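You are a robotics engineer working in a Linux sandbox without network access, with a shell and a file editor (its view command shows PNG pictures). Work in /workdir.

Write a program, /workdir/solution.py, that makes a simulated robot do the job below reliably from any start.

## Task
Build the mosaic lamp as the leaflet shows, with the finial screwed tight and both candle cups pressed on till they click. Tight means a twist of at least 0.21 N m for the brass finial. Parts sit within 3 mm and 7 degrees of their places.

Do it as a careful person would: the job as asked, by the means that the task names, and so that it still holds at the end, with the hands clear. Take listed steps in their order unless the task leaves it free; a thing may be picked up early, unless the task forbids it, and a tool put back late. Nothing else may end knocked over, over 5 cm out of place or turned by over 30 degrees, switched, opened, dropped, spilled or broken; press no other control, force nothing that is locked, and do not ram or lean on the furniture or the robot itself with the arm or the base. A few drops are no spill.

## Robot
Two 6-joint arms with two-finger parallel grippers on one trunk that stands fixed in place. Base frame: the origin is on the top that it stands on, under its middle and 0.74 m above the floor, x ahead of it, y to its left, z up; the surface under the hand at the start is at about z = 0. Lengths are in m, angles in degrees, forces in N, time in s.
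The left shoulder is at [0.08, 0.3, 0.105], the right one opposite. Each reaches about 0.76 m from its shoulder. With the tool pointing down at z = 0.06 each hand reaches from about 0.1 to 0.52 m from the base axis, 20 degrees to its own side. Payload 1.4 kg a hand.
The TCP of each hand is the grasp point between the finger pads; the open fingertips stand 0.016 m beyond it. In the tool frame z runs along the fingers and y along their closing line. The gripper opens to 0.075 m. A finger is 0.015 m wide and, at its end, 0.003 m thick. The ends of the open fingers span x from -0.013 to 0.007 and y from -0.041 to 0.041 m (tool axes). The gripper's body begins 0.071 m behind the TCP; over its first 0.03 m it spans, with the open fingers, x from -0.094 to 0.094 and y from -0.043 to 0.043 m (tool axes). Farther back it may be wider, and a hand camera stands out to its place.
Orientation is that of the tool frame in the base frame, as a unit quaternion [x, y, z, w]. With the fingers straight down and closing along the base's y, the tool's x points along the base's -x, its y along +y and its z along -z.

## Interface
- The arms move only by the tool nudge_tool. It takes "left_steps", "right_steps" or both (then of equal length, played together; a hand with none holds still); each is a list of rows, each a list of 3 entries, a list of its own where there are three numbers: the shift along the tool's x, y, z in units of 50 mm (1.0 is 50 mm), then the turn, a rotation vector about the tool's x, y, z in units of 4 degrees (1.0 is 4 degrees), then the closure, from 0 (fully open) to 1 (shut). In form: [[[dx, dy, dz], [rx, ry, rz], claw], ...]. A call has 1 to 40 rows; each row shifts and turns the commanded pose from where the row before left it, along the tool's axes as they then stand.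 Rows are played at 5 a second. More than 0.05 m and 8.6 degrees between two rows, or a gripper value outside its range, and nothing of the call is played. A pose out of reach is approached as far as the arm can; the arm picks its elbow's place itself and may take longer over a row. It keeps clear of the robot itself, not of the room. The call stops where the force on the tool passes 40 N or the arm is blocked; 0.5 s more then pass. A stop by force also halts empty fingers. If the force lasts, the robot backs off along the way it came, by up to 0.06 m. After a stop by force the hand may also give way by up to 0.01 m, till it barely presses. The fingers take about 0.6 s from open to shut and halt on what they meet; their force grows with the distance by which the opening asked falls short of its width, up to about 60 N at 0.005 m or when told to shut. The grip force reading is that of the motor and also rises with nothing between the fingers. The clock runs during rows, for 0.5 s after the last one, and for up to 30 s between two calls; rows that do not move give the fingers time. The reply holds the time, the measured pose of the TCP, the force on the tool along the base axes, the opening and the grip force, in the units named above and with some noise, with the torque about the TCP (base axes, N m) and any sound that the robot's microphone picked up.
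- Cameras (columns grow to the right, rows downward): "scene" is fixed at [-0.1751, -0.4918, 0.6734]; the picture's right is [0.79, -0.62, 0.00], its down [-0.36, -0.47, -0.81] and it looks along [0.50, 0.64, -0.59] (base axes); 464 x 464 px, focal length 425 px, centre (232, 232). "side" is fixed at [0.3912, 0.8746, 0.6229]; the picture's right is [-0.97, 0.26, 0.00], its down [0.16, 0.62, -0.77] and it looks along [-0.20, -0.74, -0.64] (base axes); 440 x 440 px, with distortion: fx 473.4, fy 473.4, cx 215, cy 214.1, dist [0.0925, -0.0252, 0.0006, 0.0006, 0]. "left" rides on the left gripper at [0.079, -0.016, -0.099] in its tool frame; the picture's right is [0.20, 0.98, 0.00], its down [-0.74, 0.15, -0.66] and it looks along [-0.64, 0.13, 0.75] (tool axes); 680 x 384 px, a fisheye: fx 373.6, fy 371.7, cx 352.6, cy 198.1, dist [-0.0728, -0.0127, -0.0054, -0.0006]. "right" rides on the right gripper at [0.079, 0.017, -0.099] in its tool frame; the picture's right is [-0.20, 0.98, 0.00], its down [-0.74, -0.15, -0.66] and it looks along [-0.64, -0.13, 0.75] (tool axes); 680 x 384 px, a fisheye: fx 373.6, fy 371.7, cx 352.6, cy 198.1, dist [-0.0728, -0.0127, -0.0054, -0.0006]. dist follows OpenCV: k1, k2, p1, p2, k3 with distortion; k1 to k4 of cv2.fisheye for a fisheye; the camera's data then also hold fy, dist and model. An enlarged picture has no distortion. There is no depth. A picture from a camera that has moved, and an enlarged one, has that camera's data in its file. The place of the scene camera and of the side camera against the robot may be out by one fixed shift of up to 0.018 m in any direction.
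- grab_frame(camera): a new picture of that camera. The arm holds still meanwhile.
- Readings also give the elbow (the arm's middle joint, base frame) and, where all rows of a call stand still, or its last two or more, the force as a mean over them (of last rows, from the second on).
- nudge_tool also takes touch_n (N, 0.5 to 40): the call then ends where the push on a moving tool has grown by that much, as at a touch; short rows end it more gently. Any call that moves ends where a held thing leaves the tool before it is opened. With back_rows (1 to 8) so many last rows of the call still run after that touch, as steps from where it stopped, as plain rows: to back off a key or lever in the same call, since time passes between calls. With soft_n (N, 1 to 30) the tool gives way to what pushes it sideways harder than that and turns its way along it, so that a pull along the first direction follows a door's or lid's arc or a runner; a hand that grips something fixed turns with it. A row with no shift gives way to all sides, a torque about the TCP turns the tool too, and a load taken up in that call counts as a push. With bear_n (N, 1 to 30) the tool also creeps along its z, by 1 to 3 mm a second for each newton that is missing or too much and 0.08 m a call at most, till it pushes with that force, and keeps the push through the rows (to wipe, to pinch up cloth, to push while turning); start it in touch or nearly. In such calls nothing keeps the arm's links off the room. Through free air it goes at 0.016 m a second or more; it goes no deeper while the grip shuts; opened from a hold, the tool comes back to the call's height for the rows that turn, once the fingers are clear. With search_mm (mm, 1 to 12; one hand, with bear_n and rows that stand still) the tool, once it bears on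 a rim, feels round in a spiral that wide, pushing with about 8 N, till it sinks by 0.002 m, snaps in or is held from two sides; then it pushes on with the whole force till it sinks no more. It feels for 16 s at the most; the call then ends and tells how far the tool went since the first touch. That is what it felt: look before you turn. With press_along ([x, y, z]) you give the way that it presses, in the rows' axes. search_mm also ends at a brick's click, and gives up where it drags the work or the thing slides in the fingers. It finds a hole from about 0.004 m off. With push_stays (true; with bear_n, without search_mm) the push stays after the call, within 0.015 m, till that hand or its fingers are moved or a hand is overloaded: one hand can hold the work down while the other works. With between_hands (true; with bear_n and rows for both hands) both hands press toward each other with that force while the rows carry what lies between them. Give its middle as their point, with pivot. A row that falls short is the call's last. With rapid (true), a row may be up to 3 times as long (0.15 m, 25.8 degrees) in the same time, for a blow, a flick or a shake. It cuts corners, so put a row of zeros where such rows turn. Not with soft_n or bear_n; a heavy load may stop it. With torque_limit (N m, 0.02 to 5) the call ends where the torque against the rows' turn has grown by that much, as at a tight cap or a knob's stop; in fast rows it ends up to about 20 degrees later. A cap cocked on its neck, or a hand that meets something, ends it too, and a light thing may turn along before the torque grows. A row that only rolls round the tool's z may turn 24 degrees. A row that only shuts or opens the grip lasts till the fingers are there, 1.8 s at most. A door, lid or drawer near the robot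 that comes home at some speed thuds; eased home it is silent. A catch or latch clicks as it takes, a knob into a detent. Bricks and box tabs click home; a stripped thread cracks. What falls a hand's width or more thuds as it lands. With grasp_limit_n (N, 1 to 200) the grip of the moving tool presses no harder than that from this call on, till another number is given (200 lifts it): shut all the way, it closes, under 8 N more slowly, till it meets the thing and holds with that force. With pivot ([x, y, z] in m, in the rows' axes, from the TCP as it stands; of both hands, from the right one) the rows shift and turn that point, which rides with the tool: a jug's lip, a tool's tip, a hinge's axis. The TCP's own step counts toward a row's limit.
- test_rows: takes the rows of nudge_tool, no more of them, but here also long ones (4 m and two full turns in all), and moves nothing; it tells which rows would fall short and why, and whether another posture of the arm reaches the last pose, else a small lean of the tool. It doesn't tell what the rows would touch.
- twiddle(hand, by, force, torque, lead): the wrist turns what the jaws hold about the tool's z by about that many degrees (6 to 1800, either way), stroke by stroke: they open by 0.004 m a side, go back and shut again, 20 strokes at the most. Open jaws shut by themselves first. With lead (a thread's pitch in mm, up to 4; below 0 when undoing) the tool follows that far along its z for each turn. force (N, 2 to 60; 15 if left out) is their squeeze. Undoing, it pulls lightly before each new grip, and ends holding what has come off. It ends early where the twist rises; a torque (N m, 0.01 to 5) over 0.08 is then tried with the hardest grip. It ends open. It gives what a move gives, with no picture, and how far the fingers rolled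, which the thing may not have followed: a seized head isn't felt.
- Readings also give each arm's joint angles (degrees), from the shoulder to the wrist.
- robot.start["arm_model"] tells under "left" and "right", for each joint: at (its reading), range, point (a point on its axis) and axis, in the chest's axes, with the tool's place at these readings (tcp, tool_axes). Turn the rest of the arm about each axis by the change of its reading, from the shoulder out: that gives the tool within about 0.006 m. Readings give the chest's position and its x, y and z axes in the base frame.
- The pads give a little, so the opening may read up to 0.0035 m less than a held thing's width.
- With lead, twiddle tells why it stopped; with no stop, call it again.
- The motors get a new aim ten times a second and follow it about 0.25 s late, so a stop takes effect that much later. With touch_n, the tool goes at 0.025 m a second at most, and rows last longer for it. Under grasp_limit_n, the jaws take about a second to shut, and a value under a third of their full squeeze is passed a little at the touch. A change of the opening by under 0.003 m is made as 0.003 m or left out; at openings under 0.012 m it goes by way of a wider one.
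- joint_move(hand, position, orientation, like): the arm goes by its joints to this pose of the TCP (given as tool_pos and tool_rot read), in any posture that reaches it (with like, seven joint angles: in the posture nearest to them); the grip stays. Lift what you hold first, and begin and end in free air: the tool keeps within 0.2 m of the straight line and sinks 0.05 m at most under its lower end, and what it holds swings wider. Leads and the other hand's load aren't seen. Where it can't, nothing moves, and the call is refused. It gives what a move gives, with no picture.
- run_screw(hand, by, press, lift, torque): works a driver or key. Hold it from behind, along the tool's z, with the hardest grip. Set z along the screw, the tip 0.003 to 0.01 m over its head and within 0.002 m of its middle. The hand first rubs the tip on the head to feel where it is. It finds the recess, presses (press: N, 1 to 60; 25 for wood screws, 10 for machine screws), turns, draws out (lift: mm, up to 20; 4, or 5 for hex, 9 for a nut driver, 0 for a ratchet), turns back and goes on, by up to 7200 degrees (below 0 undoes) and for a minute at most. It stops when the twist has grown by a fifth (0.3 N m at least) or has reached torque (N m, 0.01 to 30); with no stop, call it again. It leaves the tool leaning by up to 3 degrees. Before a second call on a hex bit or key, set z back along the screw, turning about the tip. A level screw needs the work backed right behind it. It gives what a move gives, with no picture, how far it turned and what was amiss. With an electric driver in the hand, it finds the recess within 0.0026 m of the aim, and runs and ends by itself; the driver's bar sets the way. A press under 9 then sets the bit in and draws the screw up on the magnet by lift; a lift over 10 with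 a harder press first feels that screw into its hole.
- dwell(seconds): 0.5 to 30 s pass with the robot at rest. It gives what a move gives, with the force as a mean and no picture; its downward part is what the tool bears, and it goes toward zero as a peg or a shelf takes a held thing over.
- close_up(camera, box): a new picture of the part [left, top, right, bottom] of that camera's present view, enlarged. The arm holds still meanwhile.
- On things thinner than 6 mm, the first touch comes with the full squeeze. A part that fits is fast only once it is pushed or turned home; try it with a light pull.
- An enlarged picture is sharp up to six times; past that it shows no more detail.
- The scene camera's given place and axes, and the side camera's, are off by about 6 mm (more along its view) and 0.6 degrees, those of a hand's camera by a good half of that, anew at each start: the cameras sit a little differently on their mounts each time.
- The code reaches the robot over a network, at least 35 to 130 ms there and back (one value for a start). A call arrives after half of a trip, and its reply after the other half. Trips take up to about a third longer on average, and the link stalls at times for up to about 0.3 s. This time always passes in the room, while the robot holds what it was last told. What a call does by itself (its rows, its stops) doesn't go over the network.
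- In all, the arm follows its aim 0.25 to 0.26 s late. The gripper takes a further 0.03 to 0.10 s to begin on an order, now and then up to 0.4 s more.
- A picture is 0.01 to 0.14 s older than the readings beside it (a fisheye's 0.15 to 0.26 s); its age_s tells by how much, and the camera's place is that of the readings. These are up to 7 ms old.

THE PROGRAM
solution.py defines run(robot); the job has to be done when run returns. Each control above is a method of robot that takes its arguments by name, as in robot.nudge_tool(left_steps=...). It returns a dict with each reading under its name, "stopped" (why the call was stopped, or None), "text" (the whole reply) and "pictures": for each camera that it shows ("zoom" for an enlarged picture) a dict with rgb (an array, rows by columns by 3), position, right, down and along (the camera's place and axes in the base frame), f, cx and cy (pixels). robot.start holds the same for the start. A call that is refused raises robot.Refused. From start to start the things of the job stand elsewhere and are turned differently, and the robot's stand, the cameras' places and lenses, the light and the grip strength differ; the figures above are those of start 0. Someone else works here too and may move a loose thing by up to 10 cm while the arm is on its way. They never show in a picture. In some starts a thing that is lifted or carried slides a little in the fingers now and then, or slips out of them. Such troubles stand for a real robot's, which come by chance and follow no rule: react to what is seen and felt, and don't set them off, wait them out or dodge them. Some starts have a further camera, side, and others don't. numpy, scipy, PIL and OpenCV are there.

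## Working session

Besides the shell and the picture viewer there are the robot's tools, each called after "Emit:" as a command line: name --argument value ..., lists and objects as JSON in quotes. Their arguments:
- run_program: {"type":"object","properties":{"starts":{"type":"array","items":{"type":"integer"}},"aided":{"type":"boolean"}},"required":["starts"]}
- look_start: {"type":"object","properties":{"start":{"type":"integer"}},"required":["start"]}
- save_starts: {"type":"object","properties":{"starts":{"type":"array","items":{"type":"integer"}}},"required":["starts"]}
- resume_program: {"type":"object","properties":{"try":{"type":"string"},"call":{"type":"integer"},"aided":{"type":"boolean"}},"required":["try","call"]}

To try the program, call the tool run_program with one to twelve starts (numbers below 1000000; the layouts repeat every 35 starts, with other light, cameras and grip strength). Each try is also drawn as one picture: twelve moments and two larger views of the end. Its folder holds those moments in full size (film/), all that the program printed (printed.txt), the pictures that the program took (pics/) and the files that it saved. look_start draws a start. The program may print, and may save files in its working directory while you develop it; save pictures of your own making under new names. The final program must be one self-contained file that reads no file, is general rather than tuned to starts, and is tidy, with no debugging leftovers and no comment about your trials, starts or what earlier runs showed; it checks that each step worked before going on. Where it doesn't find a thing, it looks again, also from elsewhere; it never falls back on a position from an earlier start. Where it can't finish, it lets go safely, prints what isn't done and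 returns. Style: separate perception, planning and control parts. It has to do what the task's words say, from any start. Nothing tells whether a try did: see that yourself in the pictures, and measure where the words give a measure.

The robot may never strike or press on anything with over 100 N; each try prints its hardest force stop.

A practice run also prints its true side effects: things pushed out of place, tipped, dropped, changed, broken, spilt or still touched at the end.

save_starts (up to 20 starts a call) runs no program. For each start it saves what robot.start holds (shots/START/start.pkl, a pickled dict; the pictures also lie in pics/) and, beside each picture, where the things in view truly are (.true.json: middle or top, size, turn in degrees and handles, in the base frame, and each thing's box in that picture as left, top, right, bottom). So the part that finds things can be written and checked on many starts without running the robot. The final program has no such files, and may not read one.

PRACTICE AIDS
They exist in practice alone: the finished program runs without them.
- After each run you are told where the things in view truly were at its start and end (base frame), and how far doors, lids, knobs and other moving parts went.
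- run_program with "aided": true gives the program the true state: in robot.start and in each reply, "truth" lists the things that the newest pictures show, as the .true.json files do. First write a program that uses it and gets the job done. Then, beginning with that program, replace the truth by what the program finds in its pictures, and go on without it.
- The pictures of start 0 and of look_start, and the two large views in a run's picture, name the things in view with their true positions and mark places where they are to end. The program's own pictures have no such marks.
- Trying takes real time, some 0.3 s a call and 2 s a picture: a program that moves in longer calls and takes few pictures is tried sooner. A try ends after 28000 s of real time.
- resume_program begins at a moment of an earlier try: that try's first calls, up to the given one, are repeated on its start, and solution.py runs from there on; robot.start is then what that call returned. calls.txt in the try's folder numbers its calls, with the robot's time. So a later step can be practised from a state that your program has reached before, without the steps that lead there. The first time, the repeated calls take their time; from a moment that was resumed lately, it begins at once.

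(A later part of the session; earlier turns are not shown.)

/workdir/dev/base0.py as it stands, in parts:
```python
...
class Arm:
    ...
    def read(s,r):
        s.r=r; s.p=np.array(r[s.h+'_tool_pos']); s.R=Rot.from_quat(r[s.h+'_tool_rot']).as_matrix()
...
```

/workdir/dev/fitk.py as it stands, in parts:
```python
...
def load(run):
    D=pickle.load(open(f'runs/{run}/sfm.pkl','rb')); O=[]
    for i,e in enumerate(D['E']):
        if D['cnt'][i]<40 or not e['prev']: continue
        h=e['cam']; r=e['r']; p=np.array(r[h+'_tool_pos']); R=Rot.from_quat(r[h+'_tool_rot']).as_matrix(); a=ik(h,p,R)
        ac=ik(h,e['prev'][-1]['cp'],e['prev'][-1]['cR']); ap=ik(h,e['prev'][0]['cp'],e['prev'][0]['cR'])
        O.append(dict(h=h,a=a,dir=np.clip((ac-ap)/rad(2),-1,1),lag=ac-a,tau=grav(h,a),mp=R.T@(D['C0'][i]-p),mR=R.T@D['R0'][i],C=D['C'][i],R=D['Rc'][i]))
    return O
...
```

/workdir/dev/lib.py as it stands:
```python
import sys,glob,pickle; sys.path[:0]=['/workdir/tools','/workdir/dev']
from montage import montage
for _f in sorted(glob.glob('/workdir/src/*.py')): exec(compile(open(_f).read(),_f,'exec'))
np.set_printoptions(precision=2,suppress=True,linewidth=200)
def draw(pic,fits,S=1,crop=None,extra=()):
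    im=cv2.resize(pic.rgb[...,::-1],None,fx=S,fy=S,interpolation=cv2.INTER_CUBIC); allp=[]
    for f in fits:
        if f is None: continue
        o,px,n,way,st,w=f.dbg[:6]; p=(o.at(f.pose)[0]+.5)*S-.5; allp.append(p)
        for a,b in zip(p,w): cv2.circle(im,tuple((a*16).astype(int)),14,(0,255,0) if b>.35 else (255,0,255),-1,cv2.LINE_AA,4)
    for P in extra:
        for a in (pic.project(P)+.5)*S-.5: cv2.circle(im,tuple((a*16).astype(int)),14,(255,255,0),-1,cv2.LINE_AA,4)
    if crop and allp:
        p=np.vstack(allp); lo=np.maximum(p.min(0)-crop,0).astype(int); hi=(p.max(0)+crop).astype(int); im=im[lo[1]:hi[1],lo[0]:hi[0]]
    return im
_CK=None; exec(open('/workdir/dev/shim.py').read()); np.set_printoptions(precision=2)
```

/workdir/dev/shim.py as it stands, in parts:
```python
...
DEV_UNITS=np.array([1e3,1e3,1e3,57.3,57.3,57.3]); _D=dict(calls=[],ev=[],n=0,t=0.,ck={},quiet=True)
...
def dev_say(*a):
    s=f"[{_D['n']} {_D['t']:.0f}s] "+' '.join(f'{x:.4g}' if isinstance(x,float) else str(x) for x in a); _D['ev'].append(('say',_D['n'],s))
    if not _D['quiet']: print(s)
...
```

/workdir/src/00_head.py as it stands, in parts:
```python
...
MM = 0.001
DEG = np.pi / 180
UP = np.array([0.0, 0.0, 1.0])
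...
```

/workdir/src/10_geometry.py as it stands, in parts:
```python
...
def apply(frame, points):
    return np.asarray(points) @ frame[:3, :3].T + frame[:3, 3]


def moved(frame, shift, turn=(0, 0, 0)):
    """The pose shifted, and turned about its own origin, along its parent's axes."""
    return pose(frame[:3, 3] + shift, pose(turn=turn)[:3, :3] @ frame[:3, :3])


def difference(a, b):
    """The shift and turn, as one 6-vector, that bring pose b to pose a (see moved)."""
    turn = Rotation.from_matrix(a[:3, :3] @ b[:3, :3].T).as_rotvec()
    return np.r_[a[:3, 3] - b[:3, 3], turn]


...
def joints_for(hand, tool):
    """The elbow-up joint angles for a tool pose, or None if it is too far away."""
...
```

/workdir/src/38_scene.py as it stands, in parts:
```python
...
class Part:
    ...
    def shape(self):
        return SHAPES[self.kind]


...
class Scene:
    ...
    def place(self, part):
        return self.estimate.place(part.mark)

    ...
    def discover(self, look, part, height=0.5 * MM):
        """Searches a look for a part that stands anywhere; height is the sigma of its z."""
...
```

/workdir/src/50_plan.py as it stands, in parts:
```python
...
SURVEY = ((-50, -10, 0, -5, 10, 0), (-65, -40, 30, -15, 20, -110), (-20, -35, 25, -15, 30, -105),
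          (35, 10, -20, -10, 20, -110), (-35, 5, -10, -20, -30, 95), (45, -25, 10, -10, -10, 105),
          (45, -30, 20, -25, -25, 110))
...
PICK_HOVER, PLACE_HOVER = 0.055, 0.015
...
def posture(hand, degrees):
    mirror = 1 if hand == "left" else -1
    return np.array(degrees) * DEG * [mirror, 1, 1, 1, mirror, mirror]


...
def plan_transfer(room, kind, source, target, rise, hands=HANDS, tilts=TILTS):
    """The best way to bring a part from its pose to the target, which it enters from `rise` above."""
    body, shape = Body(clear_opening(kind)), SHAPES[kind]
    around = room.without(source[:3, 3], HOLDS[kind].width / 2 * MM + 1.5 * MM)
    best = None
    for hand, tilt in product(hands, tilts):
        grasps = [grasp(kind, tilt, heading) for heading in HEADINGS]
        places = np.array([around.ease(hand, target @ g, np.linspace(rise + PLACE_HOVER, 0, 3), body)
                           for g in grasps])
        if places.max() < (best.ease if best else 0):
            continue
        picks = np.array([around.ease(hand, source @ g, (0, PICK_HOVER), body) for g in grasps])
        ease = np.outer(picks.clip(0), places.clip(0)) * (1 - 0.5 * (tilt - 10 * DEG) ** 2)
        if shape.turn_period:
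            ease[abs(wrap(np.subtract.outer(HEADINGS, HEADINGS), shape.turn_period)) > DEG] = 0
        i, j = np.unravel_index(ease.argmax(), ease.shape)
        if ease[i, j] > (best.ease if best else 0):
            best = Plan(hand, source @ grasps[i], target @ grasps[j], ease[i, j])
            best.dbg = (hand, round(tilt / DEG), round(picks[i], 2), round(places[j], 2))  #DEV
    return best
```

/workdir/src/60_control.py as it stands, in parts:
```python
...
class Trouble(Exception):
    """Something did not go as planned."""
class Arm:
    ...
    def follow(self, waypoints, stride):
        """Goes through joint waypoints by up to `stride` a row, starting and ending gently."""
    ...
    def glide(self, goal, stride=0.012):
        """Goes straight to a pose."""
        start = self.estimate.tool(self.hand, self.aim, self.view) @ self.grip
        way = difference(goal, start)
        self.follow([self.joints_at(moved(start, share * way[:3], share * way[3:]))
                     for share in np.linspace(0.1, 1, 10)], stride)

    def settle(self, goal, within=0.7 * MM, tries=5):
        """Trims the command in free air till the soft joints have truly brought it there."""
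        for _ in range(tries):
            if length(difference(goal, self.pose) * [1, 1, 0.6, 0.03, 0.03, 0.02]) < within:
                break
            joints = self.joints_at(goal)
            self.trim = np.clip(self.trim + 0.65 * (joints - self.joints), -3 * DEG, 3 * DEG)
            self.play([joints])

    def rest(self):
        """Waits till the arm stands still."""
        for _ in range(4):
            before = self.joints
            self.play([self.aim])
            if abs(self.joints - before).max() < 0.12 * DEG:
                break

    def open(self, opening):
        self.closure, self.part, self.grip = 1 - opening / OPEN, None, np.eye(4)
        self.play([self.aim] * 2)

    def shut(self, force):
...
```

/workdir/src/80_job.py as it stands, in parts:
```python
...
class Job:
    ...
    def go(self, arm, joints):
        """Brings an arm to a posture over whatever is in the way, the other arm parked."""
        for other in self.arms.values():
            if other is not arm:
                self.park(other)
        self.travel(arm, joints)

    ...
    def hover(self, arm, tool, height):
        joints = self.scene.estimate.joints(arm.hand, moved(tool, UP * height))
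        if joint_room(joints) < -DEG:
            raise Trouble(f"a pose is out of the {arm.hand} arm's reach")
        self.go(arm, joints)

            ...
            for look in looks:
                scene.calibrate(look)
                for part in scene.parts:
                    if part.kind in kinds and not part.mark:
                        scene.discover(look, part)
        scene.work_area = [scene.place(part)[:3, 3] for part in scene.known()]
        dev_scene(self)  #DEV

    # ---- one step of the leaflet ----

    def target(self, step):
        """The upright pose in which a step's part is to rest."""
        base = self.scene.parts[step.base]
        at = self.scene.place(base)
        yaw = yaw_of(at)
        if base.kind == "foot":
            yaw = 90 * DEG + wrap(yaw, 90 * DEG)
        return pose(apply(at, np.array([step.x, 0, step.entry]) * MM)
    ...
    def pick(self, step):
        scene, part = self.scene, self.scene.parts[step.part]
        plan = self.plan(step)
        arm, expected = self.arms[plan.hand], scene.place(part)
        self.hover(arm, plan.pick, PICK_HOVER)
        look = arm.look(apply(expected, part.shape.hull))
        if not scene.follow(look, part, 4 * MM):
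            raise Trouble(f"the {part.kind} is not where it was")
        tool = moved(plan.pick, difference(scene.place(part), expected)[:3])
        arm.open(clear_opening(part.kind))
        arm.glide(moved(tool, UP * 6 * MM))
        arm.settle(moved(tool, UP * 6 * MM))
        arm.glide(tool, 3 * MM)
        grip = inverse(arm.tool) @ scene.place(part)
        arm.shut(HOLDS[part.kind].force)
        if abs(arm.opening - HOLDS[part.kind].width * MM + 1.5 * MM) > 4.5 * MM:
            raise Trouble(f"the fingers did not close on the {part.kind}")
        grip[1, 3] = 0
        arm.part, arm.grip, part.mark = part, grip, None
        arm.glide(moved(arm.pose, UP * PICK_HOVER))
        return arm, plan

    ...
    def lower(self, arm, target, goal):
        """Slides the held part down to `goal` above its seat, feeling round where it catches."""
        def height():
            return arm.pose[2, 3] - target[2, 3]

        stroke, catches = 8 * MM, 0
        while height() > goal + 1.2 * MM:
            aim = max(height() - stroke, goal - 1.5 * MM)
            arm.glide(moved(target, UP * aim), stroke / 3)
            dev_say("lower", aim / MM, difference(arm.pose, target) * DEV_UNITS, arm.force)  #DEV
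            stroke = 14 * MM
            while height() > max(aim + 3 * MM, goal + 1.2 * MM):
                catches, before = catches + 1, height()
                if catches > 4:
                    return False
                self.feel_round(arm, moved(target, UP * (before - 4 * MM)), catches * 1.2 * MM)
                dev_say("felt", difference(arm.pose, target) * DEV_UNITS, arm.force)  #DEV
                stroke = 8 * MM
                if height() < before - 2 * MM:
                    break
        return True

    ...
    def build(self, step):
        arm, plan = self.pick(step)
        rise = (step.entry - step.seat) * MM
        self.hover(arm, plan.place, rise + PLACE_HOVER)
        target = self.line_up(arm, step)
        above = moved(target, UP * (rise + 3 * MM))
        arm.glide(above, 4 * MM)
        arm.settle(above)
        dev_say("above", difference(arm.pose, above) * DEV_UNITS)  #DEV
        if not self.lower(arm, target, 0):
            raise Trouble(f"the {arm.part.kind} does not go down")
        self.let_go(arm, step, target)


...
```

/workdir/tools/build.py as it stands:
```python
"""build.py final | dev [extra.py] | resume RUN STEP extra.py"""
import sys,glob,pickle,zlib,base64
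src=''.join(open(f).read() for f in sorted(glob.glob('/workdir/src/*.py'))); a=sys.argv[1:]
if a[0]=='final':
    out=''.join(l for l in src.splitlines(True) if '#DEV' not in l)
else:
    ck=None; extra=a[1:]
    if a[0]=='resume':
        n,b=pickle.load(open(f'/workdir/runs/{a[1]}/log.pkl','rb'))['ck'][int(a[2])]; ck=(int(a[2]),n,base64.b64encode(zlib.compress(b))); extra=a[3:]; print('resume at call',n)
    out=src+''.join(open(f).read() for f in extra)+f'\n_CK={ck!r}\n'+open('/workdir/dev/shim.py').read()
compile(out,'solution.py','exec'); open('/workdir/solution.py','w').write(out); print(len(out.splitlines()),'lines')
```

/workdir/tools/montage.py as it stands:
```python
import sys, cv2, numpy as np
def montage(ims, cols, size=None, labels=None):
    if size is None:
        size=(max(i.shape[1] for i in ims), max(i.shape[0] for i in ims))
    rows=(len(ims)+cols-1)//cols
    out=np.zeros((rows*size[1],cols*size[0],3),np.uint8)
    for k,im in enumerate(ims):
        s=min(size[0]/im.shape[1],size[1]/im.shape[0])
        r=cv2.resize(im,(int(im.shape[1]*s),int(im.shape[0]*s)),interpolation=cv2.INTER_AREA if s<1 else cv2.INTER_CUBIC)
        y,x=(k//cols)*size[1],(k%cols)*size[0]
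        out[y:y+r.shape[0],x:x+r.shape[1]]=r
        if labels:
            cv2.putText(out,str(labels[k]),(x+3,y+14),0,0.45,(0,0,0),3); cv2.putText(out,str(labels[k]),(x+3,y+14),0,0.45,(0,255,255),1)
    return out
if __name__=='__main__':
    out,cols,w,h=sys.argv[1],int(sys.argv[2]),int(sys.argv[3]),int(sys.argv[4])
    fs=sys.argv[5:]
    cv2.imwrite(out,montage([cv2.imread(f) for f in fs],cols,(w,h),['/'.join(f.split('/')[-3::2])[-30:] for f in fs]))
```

View /workdir/runs/007_start1/film.png

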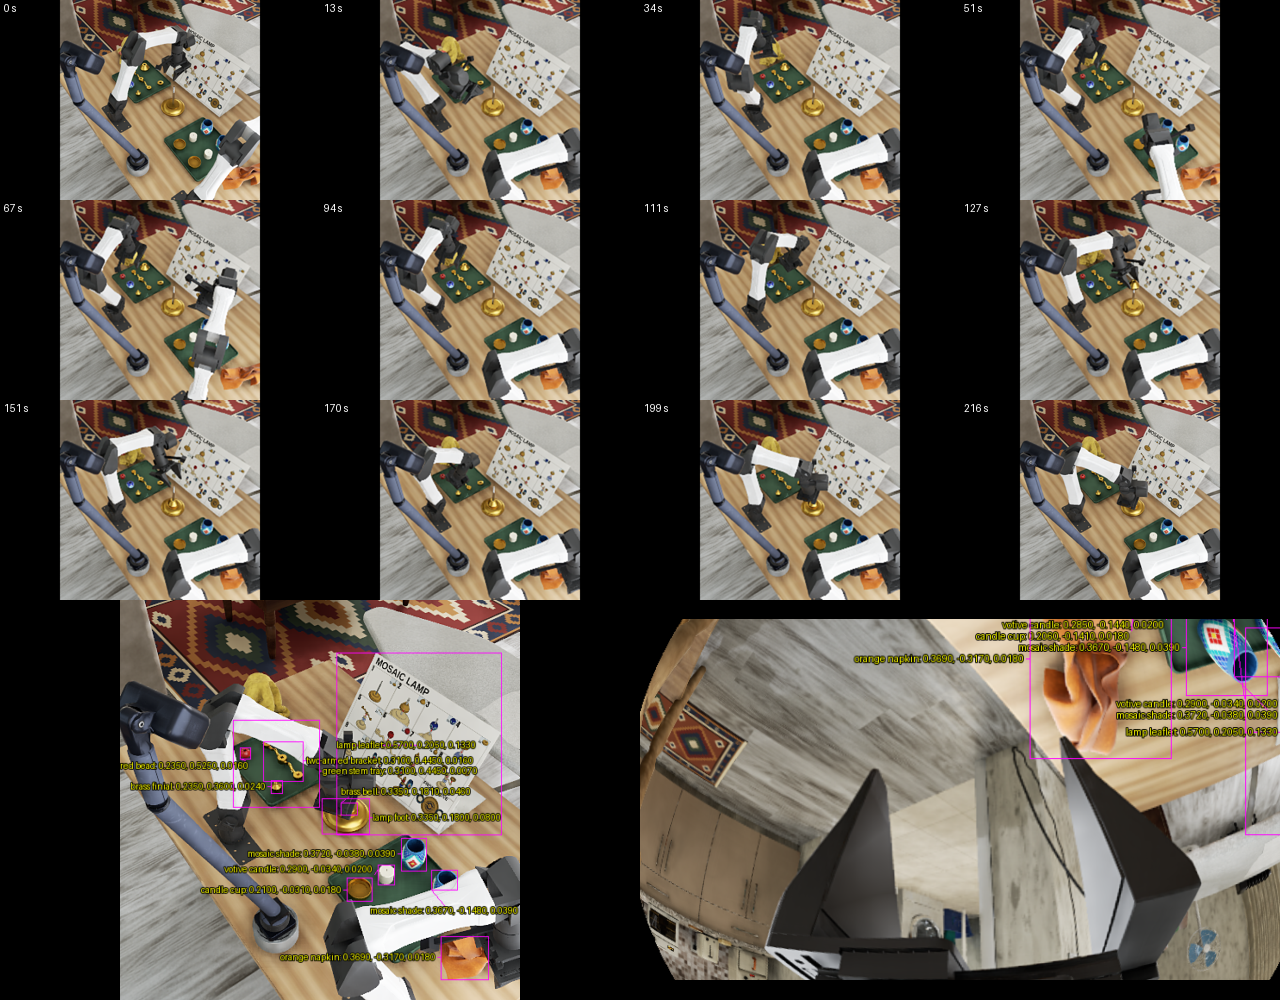

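```bash
cd /workdir && cat > dev/moves.py <<'E'
import sys; exec(open('/workdir/dev/lib.py').read())
L=pickle.load(open(f'/workdir/runs/{sys.argv[1]}/log.pkl','rb')); a,b=int(sys.argv[2]),int(sys.argv[3])
C={c[0]:c for c in L['calls']}
for e in L['ev']:
    if e[0]=='move' and a<=e[1]<=b:
        d=e[3]; h=e[2]; qc=joints_for(h,d['cmd']); r=C[e[1]][3]
        print(e[1],len(C[e[1]][2][h+'_steps']),'q',(d['q']/DEG).round(1),'cmd-q',(qc-d['q'])/DEG,'aim-q',(d['aim']-d['q'])/DEG,'F',r[h+'_contact_force'],'M',r[h+'_moment'])
E
python3 dev/moves.py 007_start1 60 114; cat runs/007_start1/calls.txt | sed -n 44,70p | cut -c1-150
```

```text
60 39 q [ -1.1  -3.7  10.2  -9.9 -25.1 101.9] cmd-q [-0.22 -0.33  0.5  -0.88 -0.93  0.03] aim-q [-0.03 -0.07  0.38 -0.91 -0.68 -0.31] F [0.2, 0.6, 0.2] M [0.01, 0.04, 0.0]
61 1 q [ -1.2  -3.7  10.3 -10.  -25.1 101.9] cmd-q [-0.16 -0.35  0.37 -0.8  -0.97  0.02] aim-q [ 0.03 -0.08  0.25 -0.83 -0.72 -0.32] F [1.3, 0.3, -0.2] M [0.04, 0.02, -0.02]
62 1 q [ -1.2  -3.7  10.3 -10.  -25.1 101.9] cmd-q [-0.16 -0.35  0.37 -0.8  -0.97  0.02] aim-q [ 0.03 -0.08  0.25 -0.83 -0.72 -0.32] F [0.6, 0.6, -0.5] M [0.0, -0.01, 0.04]
64 5 q [ -1.4  -3.8  13.6 -13.1 -25.1 102.2] cmd-q [-0.06 -0.41 -0.08 -0.26 -0.87  0.15] aim-q [ 0.13 -0.15 -0.2  -0.29 -0.65 -0.2 ] F [0.4, 0.8, -1.1] M [0.03, 0.0, 0.02]
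65 1 q [ -1.2  -3.9  13.7 -13.2 -25.4 102.2] cmd-q [-0.1  -0.39 -0.29 -0.37 -1.    0.01] aim-q [ 0.01 -0.03 -0.28 -0.21 -0.36 -0.2 ] F [0.6, 0.8, -2.1] M [0.03, -0.02, 0.0]
66 1 q [ -1.4  -4.2  13.7 -13.6 -25.5 102.4] cmd-q [ 0.04 -0.12 -0.49 -0.11 -1.17 -0.29] aim-q [ 0.14  0.26 -0.3   0.19 -0.29 -0.38] F [0.5, 0.6, -1.5] M [0.06, 0.0, 0.0]
67 1 q [ -1.2  -4.2  13.7 -13.6 -25.7 101.9] cmd-q [-0.09  0.07 -0.68  0.03 -1.15 -0.05] aim-q [-0.08  0.28 -0.29  0.21 -0.08  0.11] F [-2.4, -1.1, -2.5] M [0.04, -0.04, 0.04]
68 1 q [ -1.2  -4.2  13.6 -13.6 -25.7 101.9] cmd-q [-0.1   0.23 -0.81  0.15 -1.19  0.01] aim-q [-0.04  0.26 -0.23  0.19 -0.07  0.1 ] F [-0.6, -1.3, -2.1] M [0.03, -0.02, 0.0]
69 5 q [ -1.2  -4.   15.  -15.2 -25.7 101.8] cmd-q [-0.11 -0.01 -0.24 -0.06 -1.2   0.14] aim-q [-0.06  0.02  0.34 -0.02 -0.08  0.22] F [1.6, 0.3, -0.1] M [-0.02, 0.04, 0.03]
70 5 q [ -1.3  -4.   17.7 -17.9 -25.7 101.9] cmd-q [-0.02 -0.06 -0.08 -0.15 -1.21  0.04] aim-q [ 0.04 -0.04  0.49 -0.11 -0.09  0.13] F [0.8, 1.6, -1.0] M [0.02, 0.0, -0.01]
71 5 q [ -1.3  -4.   20.5 -20.8 -25.7 101.9] cmd-q [-0.01  0.13 -0.26 -0.01 -1.2   0.03] aim-q [ 0.05  0.06  0.32  0.02 -0.08  0.12] F [-0.1, -0.5, 0.6] M [0.0, 0.02, -0.02]
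72 5 q [ -1.3  -3.3  22.9 -23.4 -25.8 102. ] cmd-q [ 0.02 -0.11 -0.05 -0.28 -1.09 -0.04] aim-q [ 0.08 -0.41  0.52 -0.24  0.02  0.05] F [1.2, -0.1, -0.7] M [0.05, 0.01, 0.0]
73 5 q [ -1.3  -2.9  25.7 -26.6 -25.8 102. ] cmd-q [-0.04 -0.02 -0.18 -0.19 -1.09 -0.04] aim-q [ 0.02 -0.39  0.39 -0.15  0.03  0.05] F [-1.2, 0.2, -0.6] M [0.02, 0.04, 0.01]
74 5 q [ -1.4  -2.2  28.1 -29.5 -25.8 102.1] cmd-q [ 0.12 -0.14  0.08 -0.57 -1.06 -0.16] aim-q [ 0.18 -0.51  0.65 -0.53  0.06 -0.07] F [-1.0, 0.4, -0.7] M [0.04, 0.03, 0.01]
75 5 q [ -1.3  -1.6  30.7 -32.8 -25.9 102.1] cmd-q [-0.01  0.05 -0.09 -0.44 -0.99 -0.12] aim-q [ 0.05 -0.32  0.49 -0.4   0.13 -0.03] F [0.7, -0.1, -0.8] M [0.0, 0.03, 0.0]
76 5 q [ -1.3  -0.6  33.1 -36.1 -25.9 102.1] cmd-q [-0.05 -0.06 -0.21 -0.28 -1.01 -0.13] aim-q [ 0.   -0.44  0.37 -0.24  0.1  -0.04] F [-0.3, 0.1, -0.9] M [0.02, 0.03, 0.01]
77 5 q [ -1.2   0.7  35.2 -39.3 -25.9 101.9] cmd-q [-0.17 -0.17 -0.01 -0.56 -1.03  0.06] aim-q [-0.11 -0.54  0.57 -0.52  0.09  0.15] F [-0.8, -0.3, 0.4] M [0.01, 0.03, 0.01]
78 5 q [ -1.2   1.9  37.4 -42.8 -25.9 101.9] cmd-q [-0.16 -0.02 -0.08 -0.53 -0.98  0.1 ] aim-q [-0.1  -0.39  0.49 -0.49  0.14  0.18] F [0.7, 0.4, -1.5] M [0.02, 0.0, -0.05]
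79 4 q [ -1.3   2.6  38.3 -44.5 -25.9 101.9] cmd-q [-0.05  0.06  0.01 -0.74 -0.99  0.1 ] aim-q [ 0.01 -0.31  0.59 -0.7   0.12  0.19] F [-0.1, 0.6, 0.1] M [0.11, -0.01, 0.02]
80 2 q [ -1.2   2.6  38.3 -44.8 -26.3 101.8] cmd-q [-0.13  0.05  0.02 -0.42 -0.61  0.17] aim-q [-0.07 -0.32  0.6  -0.38  0.51  0.25] F [0.8, -0.4, 0.8] M [0.04, 0.01, 0.02]
81 15 q [ -1.4  -2.9   9.4 -10.7 -27.  101.4] cmd-q [ 0.24  0.04 -0.34  0.29 -0.43 -0.03] aim-q [ 0.22 -0.33  0.63  0.09  0.72  0.37] F [-2.5, -0.3, -2.2] M [0.02, -0.03, 0.0]
82 2 q [ -1.2  -2.8   9.1 -10.5 -27.1 101.4] cmd-q [ 0.07 -0.08 -0.06  0.1  -0.36 -0.02] aim-q [ 0.04 -0.45  0.92 -0.11  0.8   0.37] F [-0.3, 0.4, -0.2] M [0.04, -0.04, 0.03]
83 1 q [ -1.2  -2.8   9.1 -10.5 -27.1 101.4] cmd-q [ 0.06 -0.08 -0.05  0.1  -0.36 -0.02] aim-q [ 0.03 -0.46  0.92 -0.1   0.79  0.37] F [-1.1, -0.1, 1.1] M [0.01, -0.02, -0.03]
85 33 q [  8.9 -12.1  42.5 -28.2  24.1 -89.5] cmd-q [ 0.27 -0.07  0.4  -0.39  0.09 -0.35] aim-q [ 0.08 -0.36  0.59 -0.31  0.33 -0.01] F [-0.4, 0.2, 0.1] M [-0.05, 0.02, 0.01]
86 1 q [  8.8 -12.1  42.5 -28.2  24.1 -89.5] cmd-q [ 0.31 -0.06  0.4  -0.39  0.1  -0.37] aim-q [ 0.12 -0.34  0.58 -0.31  0.34 -0.02] F [-0.1, 0.8, -0.4] M [0.02, 0.01, 0.0]
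88 2 q [  8.9 -12.1  42.8 -28.3  24.1 -89.6] cmd-q [ 0.25 -0.01  0.13 -0.28  0.11 -0.24] aim-q [ 0.06 -0.3   0.31 -0.2   0.36  0.1 ] F [0.0, 0.8, 0.3] M [0.02, -0.03, -0.03]
89 6 q [  9.1  -7.2  50.7 -41.5  24.1 -89.8] cmd-q [-0.05  0.25  0.21 -0.22  0.15  0.02] aim-q [-0.2  -0.04  0.4  -0.14  0.4   0.32] F [-0.3, 0.2, 0.6] M [0.02, 0.04, 0.01]
90 1 q [  9.   -7.   51.  -41.6  24.3 -89.6] cmd-q [-0.07 -0.01  0.18 -0.2   0.18  0.06] aim-q [-0.09 -0.27  0.11 -0.03  0.17  0.15] F [0.6, 0.0, 0.0] M [-0.01, -0.03, 0.0]
91 4 q [  9.1  -6.2  52.  -43.5  24.3 -89.7] cmd-q [-0.16  0.11  0.09  0.02  0.2   0.11] aim-q [-0.19 -0.15  0.02  0.19  0.19  0.2 ] F [0.3, -0.1, 1.0] M [0.0, 0.02, 0.0]
92 3 q [  9.   -6.   52.  -43.5  24.4 -89.7] cmd-q [-0.1  -0.13  0.03 -0.02  0.1   0.1 ] aim-q [-0.12 -0.4  -0.04  0.15  0.08  0.19] F [0.1, 0.6, 0.3] M [0.02, 0.04, 0.04]
93 7 q [  8.8 -11.9  43.5 -29.1  24.2 -89.5] cmd-q [ 0.24 -0.31 -0.66  0.68  0.1  -0.28] aim-q [ 0.18 -0.18 -0.33  0.61  0.19 -0.15] F [-0.6, -0.2, -1.1] M [0.03, -0.02, -0.02]
94 19 q [ -43.1   -4.5   10.1  -11.    22.3 -108.3] cmd-q [-0.28 -0.33 -0.02 -0.38  0.36 -0.08] aim-q [-0.08 -0.56  0.24 -0.24  0.69  0.09] F [-1.4, 1.1, -0.8] M [-0.03, -0.01, -0.01]
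95 1 q [ -43.1   -4.5   10.1  -11.1   22.3 -108.3] cmd-q [-0.27 -0.31 -0.03 -0.35  0.36 -0.09] aim-q [-0.08 -0.54  0.24 -0.21  0.68  0.08] F [0.3, 0.7, -0.4] M [0.02, 0.01, 0.02]
97 6 q [ -43.4   -4.2   12.9  -13.2   22.3 -108.1] cmd-q [-0.22 -0.03  0.16 -0.38  0.5   0.11] aim-q [-0.03 -0.26  0.02 -0.24  0.74  0.09] F [-0.1, -1.2, -0.3] M [0.01, 0.0, -0.03]
98 1 q [ -43.6   -4.1   12.9  -13.3   22.7 -108. ] cmd-q [-0.02 -0.27  0.16 -0.46  0.6   0.06] aim-q [ 0.19 -0.33  0.01 -0.16  0.35 -0.02] F [-0.4, 0.9, -0.3] M [-0.12, 0.02, 0.01]
99 1 q [ -43.5   -4.3   13.1  -13.6   22.6 -108.1] cmd-q [-0.03 -0.3  -0.01 -0.23  0.91  0.12] aim-q [ 0.06 -0.15 -0.16  0.17  0.43  0.05] F [0.4, -1.0, -0.9] M [0.01, 0.03, 0.02]
100 1 q [ -43.3   -4.7   13.4  -13.7   23.  -108.1] cmd-q [-0.15 -0.04 -0.41 -0.01  0.81  0.18] aim-q [-0.1   0.21 -0.46  0.28  0.05  0.08] F [1.1, -1.5, -1.4] M [-0.01, 0.05, 0.01]
101 1 q [ -43.5   -4.6   13.4  -13.7   23.  -108.1] cmd-q [-0.03  0.03 -0.69  0.16  0.83  0.23] aim-q [ 0.09  0.15 -0.44  0.27  0.04  0.08] F [0.3, 0.0, -0.6] M [0.0, 0.0, -0.02]
102 1 q [ -43.3   -4.6   13.3  -13.7   23.  -108.3] cmd-q [-0.18  0.14 -0.89  0.32  0.85  0.5 ] aim-q [-0.12  0.16 -0.35  0.26  0.03  0.29] F [-0.2, 0.2, -1.4] M [-0.02, 0.04, -0.02]
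103 6 q [ -43.3   -4.6   14.3  -14.9   23.1 -108.1] cmd-q [-0.23 -0.12  0.26 -0.46  0.82  0.33] aim-q [-0.17  0.02  0.8  -0.53  0.    0.11] F [0.1, 0.5, 0.4] M [-0.01, 0.01, 0.0]
104 24 q [ -43.2   -4.6   14.4  -15.    23.1 -108. ] cmd-q [-0.18 -0.21  0.03 -0.35  0.81  0.2 ] aim-q [-0.25  0.01  0.75 -0.49 -0.01 -0.04] F [-1.3, 1.2, 0.2] M [0.01, 0.04, 0.02]
105 24 q [ -43.2   -4.4   14.6  -15.3   23.1 -108.1] cmd-q [-0.07 -0.46 -0.1  -0.1   0.79  0.15] aim-q [-0.26 -0.22  0.63 -0.29 -0.03  0.09] F [1.2, -1.8, 0.3] M [-0.02, -0.01, 0.04]
106 5 q [ -43.1   -4.5   16.1  -16.6   23.1 -108.2] cmd-q [-0.16 -0.4   0.03 -0.26  0.8   0.26] aim-q [-0.34 -0.11  0.56 -0.33 -0.02  0.19] F [0.5, -0.3, -0.1] M [0.02, 0.02, 0.02]
107 5 q [ -43.2   -4.7   18.8  -19.1   23.1 -108.1] cmd-q [-0.11 -0.21  0.01 -0.44  0.8   0.22] aim-q [-0.27  0.07  0.55 -0.51 -0.02  0.12] F [0.1, 0.3, -0.9] M [-0.02, 0.01, 0.07]
108 5 q [ -43.3   -4.7   20.9  -21.6   23.1 -108. ] cmd-q [-0.04  0.04  0.32 -0.54  0.78  0.15] aim-q [-0.19  0.21  0.86 -0.61 -0.04  0.03] F [-0.1, -0.7, 0.0] M [-0.03, 0.02, 0.01]
109 24 q [ -43.1   -4.5   21.1  -21.9   23.1 -108.2] cmd-q [-0.2  -0.35 -0.15  0.07  0.79  0.28] aim-q [-0.41  0.01  0.46 -0.1  -0.04  0.22] F [0.3, -0.7, 0.0] M [0.0, 0.03, 0.01]
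110 24 q [ -43.3   -4.7   21.4  -22.    23.2 -108. ] cmd-q [-0.01 -0.21 -0.02 -0.23  0.69  0.1 ] aim-q [-0.22  0.21  0.52 -0.35 -0.14  0.04] F [0.6, -0.2, 0.2] M [0.0, 0.03, 0.04]
111 4 q [ -43.4   -4.7   22.7  -23.3   23.2 -108. ] cmd-q [ 0.07 -0.06 -0.42  0.01  0.7   0.12] aim-q [-0.13  0.28  0.12 -0.06 -0.14  0.04] F [0.4, -0.7, 0.8] M [-0.01, -0.02, -0.04]
112 5 q [ -43.4   -4.1   24.7  -25.7   23.2 -107.9] cmd-q [ 0.07 -0.04  0.04 -0.32  0.72  0.08] aim-q [-0.11 -0.    0.58 -0.39 -0.12 -0.02] F [0.6, -1.3, 0.4] M [0.02, 0.07, -0.01]
113 5 q [ -43.4   -3.9   27.1  -28.5   23.2 -107.8] cmd-q [-0.02  0.14 -0.2  -0.13  0.68  0.  ] aim-q [-0.19  0.16  0.34 -0.2  -0.16 -0.12] F [0.2, -0.4, -0.2] M [0.0, -0.01, 0.01]
114 5 q [ -43.2   -3.5   28.8  -30.5   23.2 -107.9] cmd-q [-0.22  0.25  0.3  -0.74  0.7   0.17] aim-q [-0.37  0.27  0.84 -0.81 -0.14  0.02] F [-0.6, -0.7, 0.1] M [0.03, 0.01, 0.0]
44 72.3 s grab_frame
45 74.0 s nudge_tool
46 74.8 s nudge_tool
47 74.9 s grab_frame
48 94.1 s nudge_tool
49 99.4 s nudge_tool
50 100.2 s nudge_tool
51 100.3 s close_up
52 101.7 s nudge_tool
53 103.8 s nudge_tool
54 104.6 s nudge_tool
55 105.4 s nudge_tool
56 106.2 s nudge_tool
57 107.6 s nudge_tool
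58 109.4 s nudge_tool
59 111.5 s nudge_tool
60 120.0 s nudge_tool
61 120.8 s nudge_tool
62 121.6 s nudge_tool
63 121.7 s close_up
64 123.5 s nudge_tool
65 124.3 s nudge_tool
66 125.1 s nudge_tool
67 125.9 s nudge_tool
68 126.7 s nudge_tool
69 128.4 s nudge_tool
70 130.0 s nudge_tool
```

```bash
cd /workdir && python3 - <<'E'
import re
p='src/60_control.py'; s=open(p).read()
a=s.index('    def settle(self'); b=s.index('    def rest(self')
s=s[:a]+'''    def sink(self, goal, steps):
        """Comes down to a pose in free air by small steps, making up what the soft joints lack."""
        for height in np.arange(steps)[::-1] * 3 * MM:
            self.glide(moved(goal, UP * height))
            self.trim = np.clip(self.trim + 0.5 * (self.aim - self.joints), -2 * DEG, 2 * DEG)

'''+s[b:]
open(p,'w').write(s)
p='src/80_job.py'; s=open(p).read()
s=s.replace('''        arm.glide(moved(tool, UP * 6 * MM))
        arm.settle(moved(tool, UP * 6 * MM))
''','''        arm.sink(moved(tool, UP * 4 * MM), 2)
''')
s=s.replace('''        arm.glide(above, 4 * MM)
        arm.settle(above)
''','''        arm.sink(above, 4)
''')
s=s.replace('''        plan = self.plan(step)
        arm, expected = self.arms[plan.hand], scene.place(part)
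        self.hover(arm, plan.pick, PICK_HOVER)
        look = arm.look(apply(expected, part.shape.hull))
        if not scene.follow(look, part, 4 * MM):
            raise Trouble(f"the {part.kind} is not where it was")
''','''        for _ in range(4):
            plan = self.plan(step)
            arm, expected = self.arms[plan.hand], scene.place(part)
            self.hover(arm, plan.pick, PICK_HOVER)
            if scene.follow(arm.look(apply(expected, part.shape.hull)), part, 4 * MM):
                break
            self.search(part, arm)
        else:
            raise Trouble(f"the {part.kind} is not where it was")
''')
s=s.replace('''    # ---- one step of the leaflet ----
''','''    def search(self, part, arm):
        """Looks for a part from where an arm is, and then from all over."""
        part.mark = None
        if self.scene.discover(arm.look(), part, 3 * MM):
            dev_say("found", self.scene.place(part)[:3, 3] / MM)  #DEV
            return
        for other in sorted(self.arms.values(), key=lambda other: other is not arm):
            for degrees in SURVEY:
                self.go(other, posture(other.hand, degrees))
                if self.scene.discover(other.look(), part, 3 * MM):
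                    dev_say("found", self.scene.place(part)[:3, 3] / MM)  #DEV
                    return
        raise Trouble(f"the {part.kind} is nowhere to be seen")

    # ---- one step of the leaflet ----
''')
s=s.replace('''        stroke, catches = 8 * MM, 0
        while height() > goal + 1.2 * MM:
            aim = max(height() - stroke, goal - 1.5 * MM)''','''        stroke, catches = 9 * MM, 0
        while height() > goal + 1.2 * MM:
            aim = max(height() - stroke, goal - 2.5 * MM)''')
s=s.replace("max(aim + 3 * MM, goal + 1.2 * MM)","max(aim + 3.5 * MM, goal + 1.2 * MM)")
s=s.replace('''        arm.glide(moved(arm.pose, UP * PICK_HOVER))
''','''        dev_say("shut", arm.opening, difference(arm.tool, tool) * DEV_UNITS)  #DEV
        arm.glide(moved(arm.pose, UP * PICK_HOVER))
''')
open(p,'w').write(s)
p='src/50_plan.py'; s=open(p).read()
s=s.replace("* (1 - 0.5 * (tilt - 10 * DEG) ** 2)","/ (1 + 8 * (tilt - 12 * DEG) ** 2)")
open(p,'w').write(s)
E
python3 tools/build.py dev
```

```text
1497 lines
```

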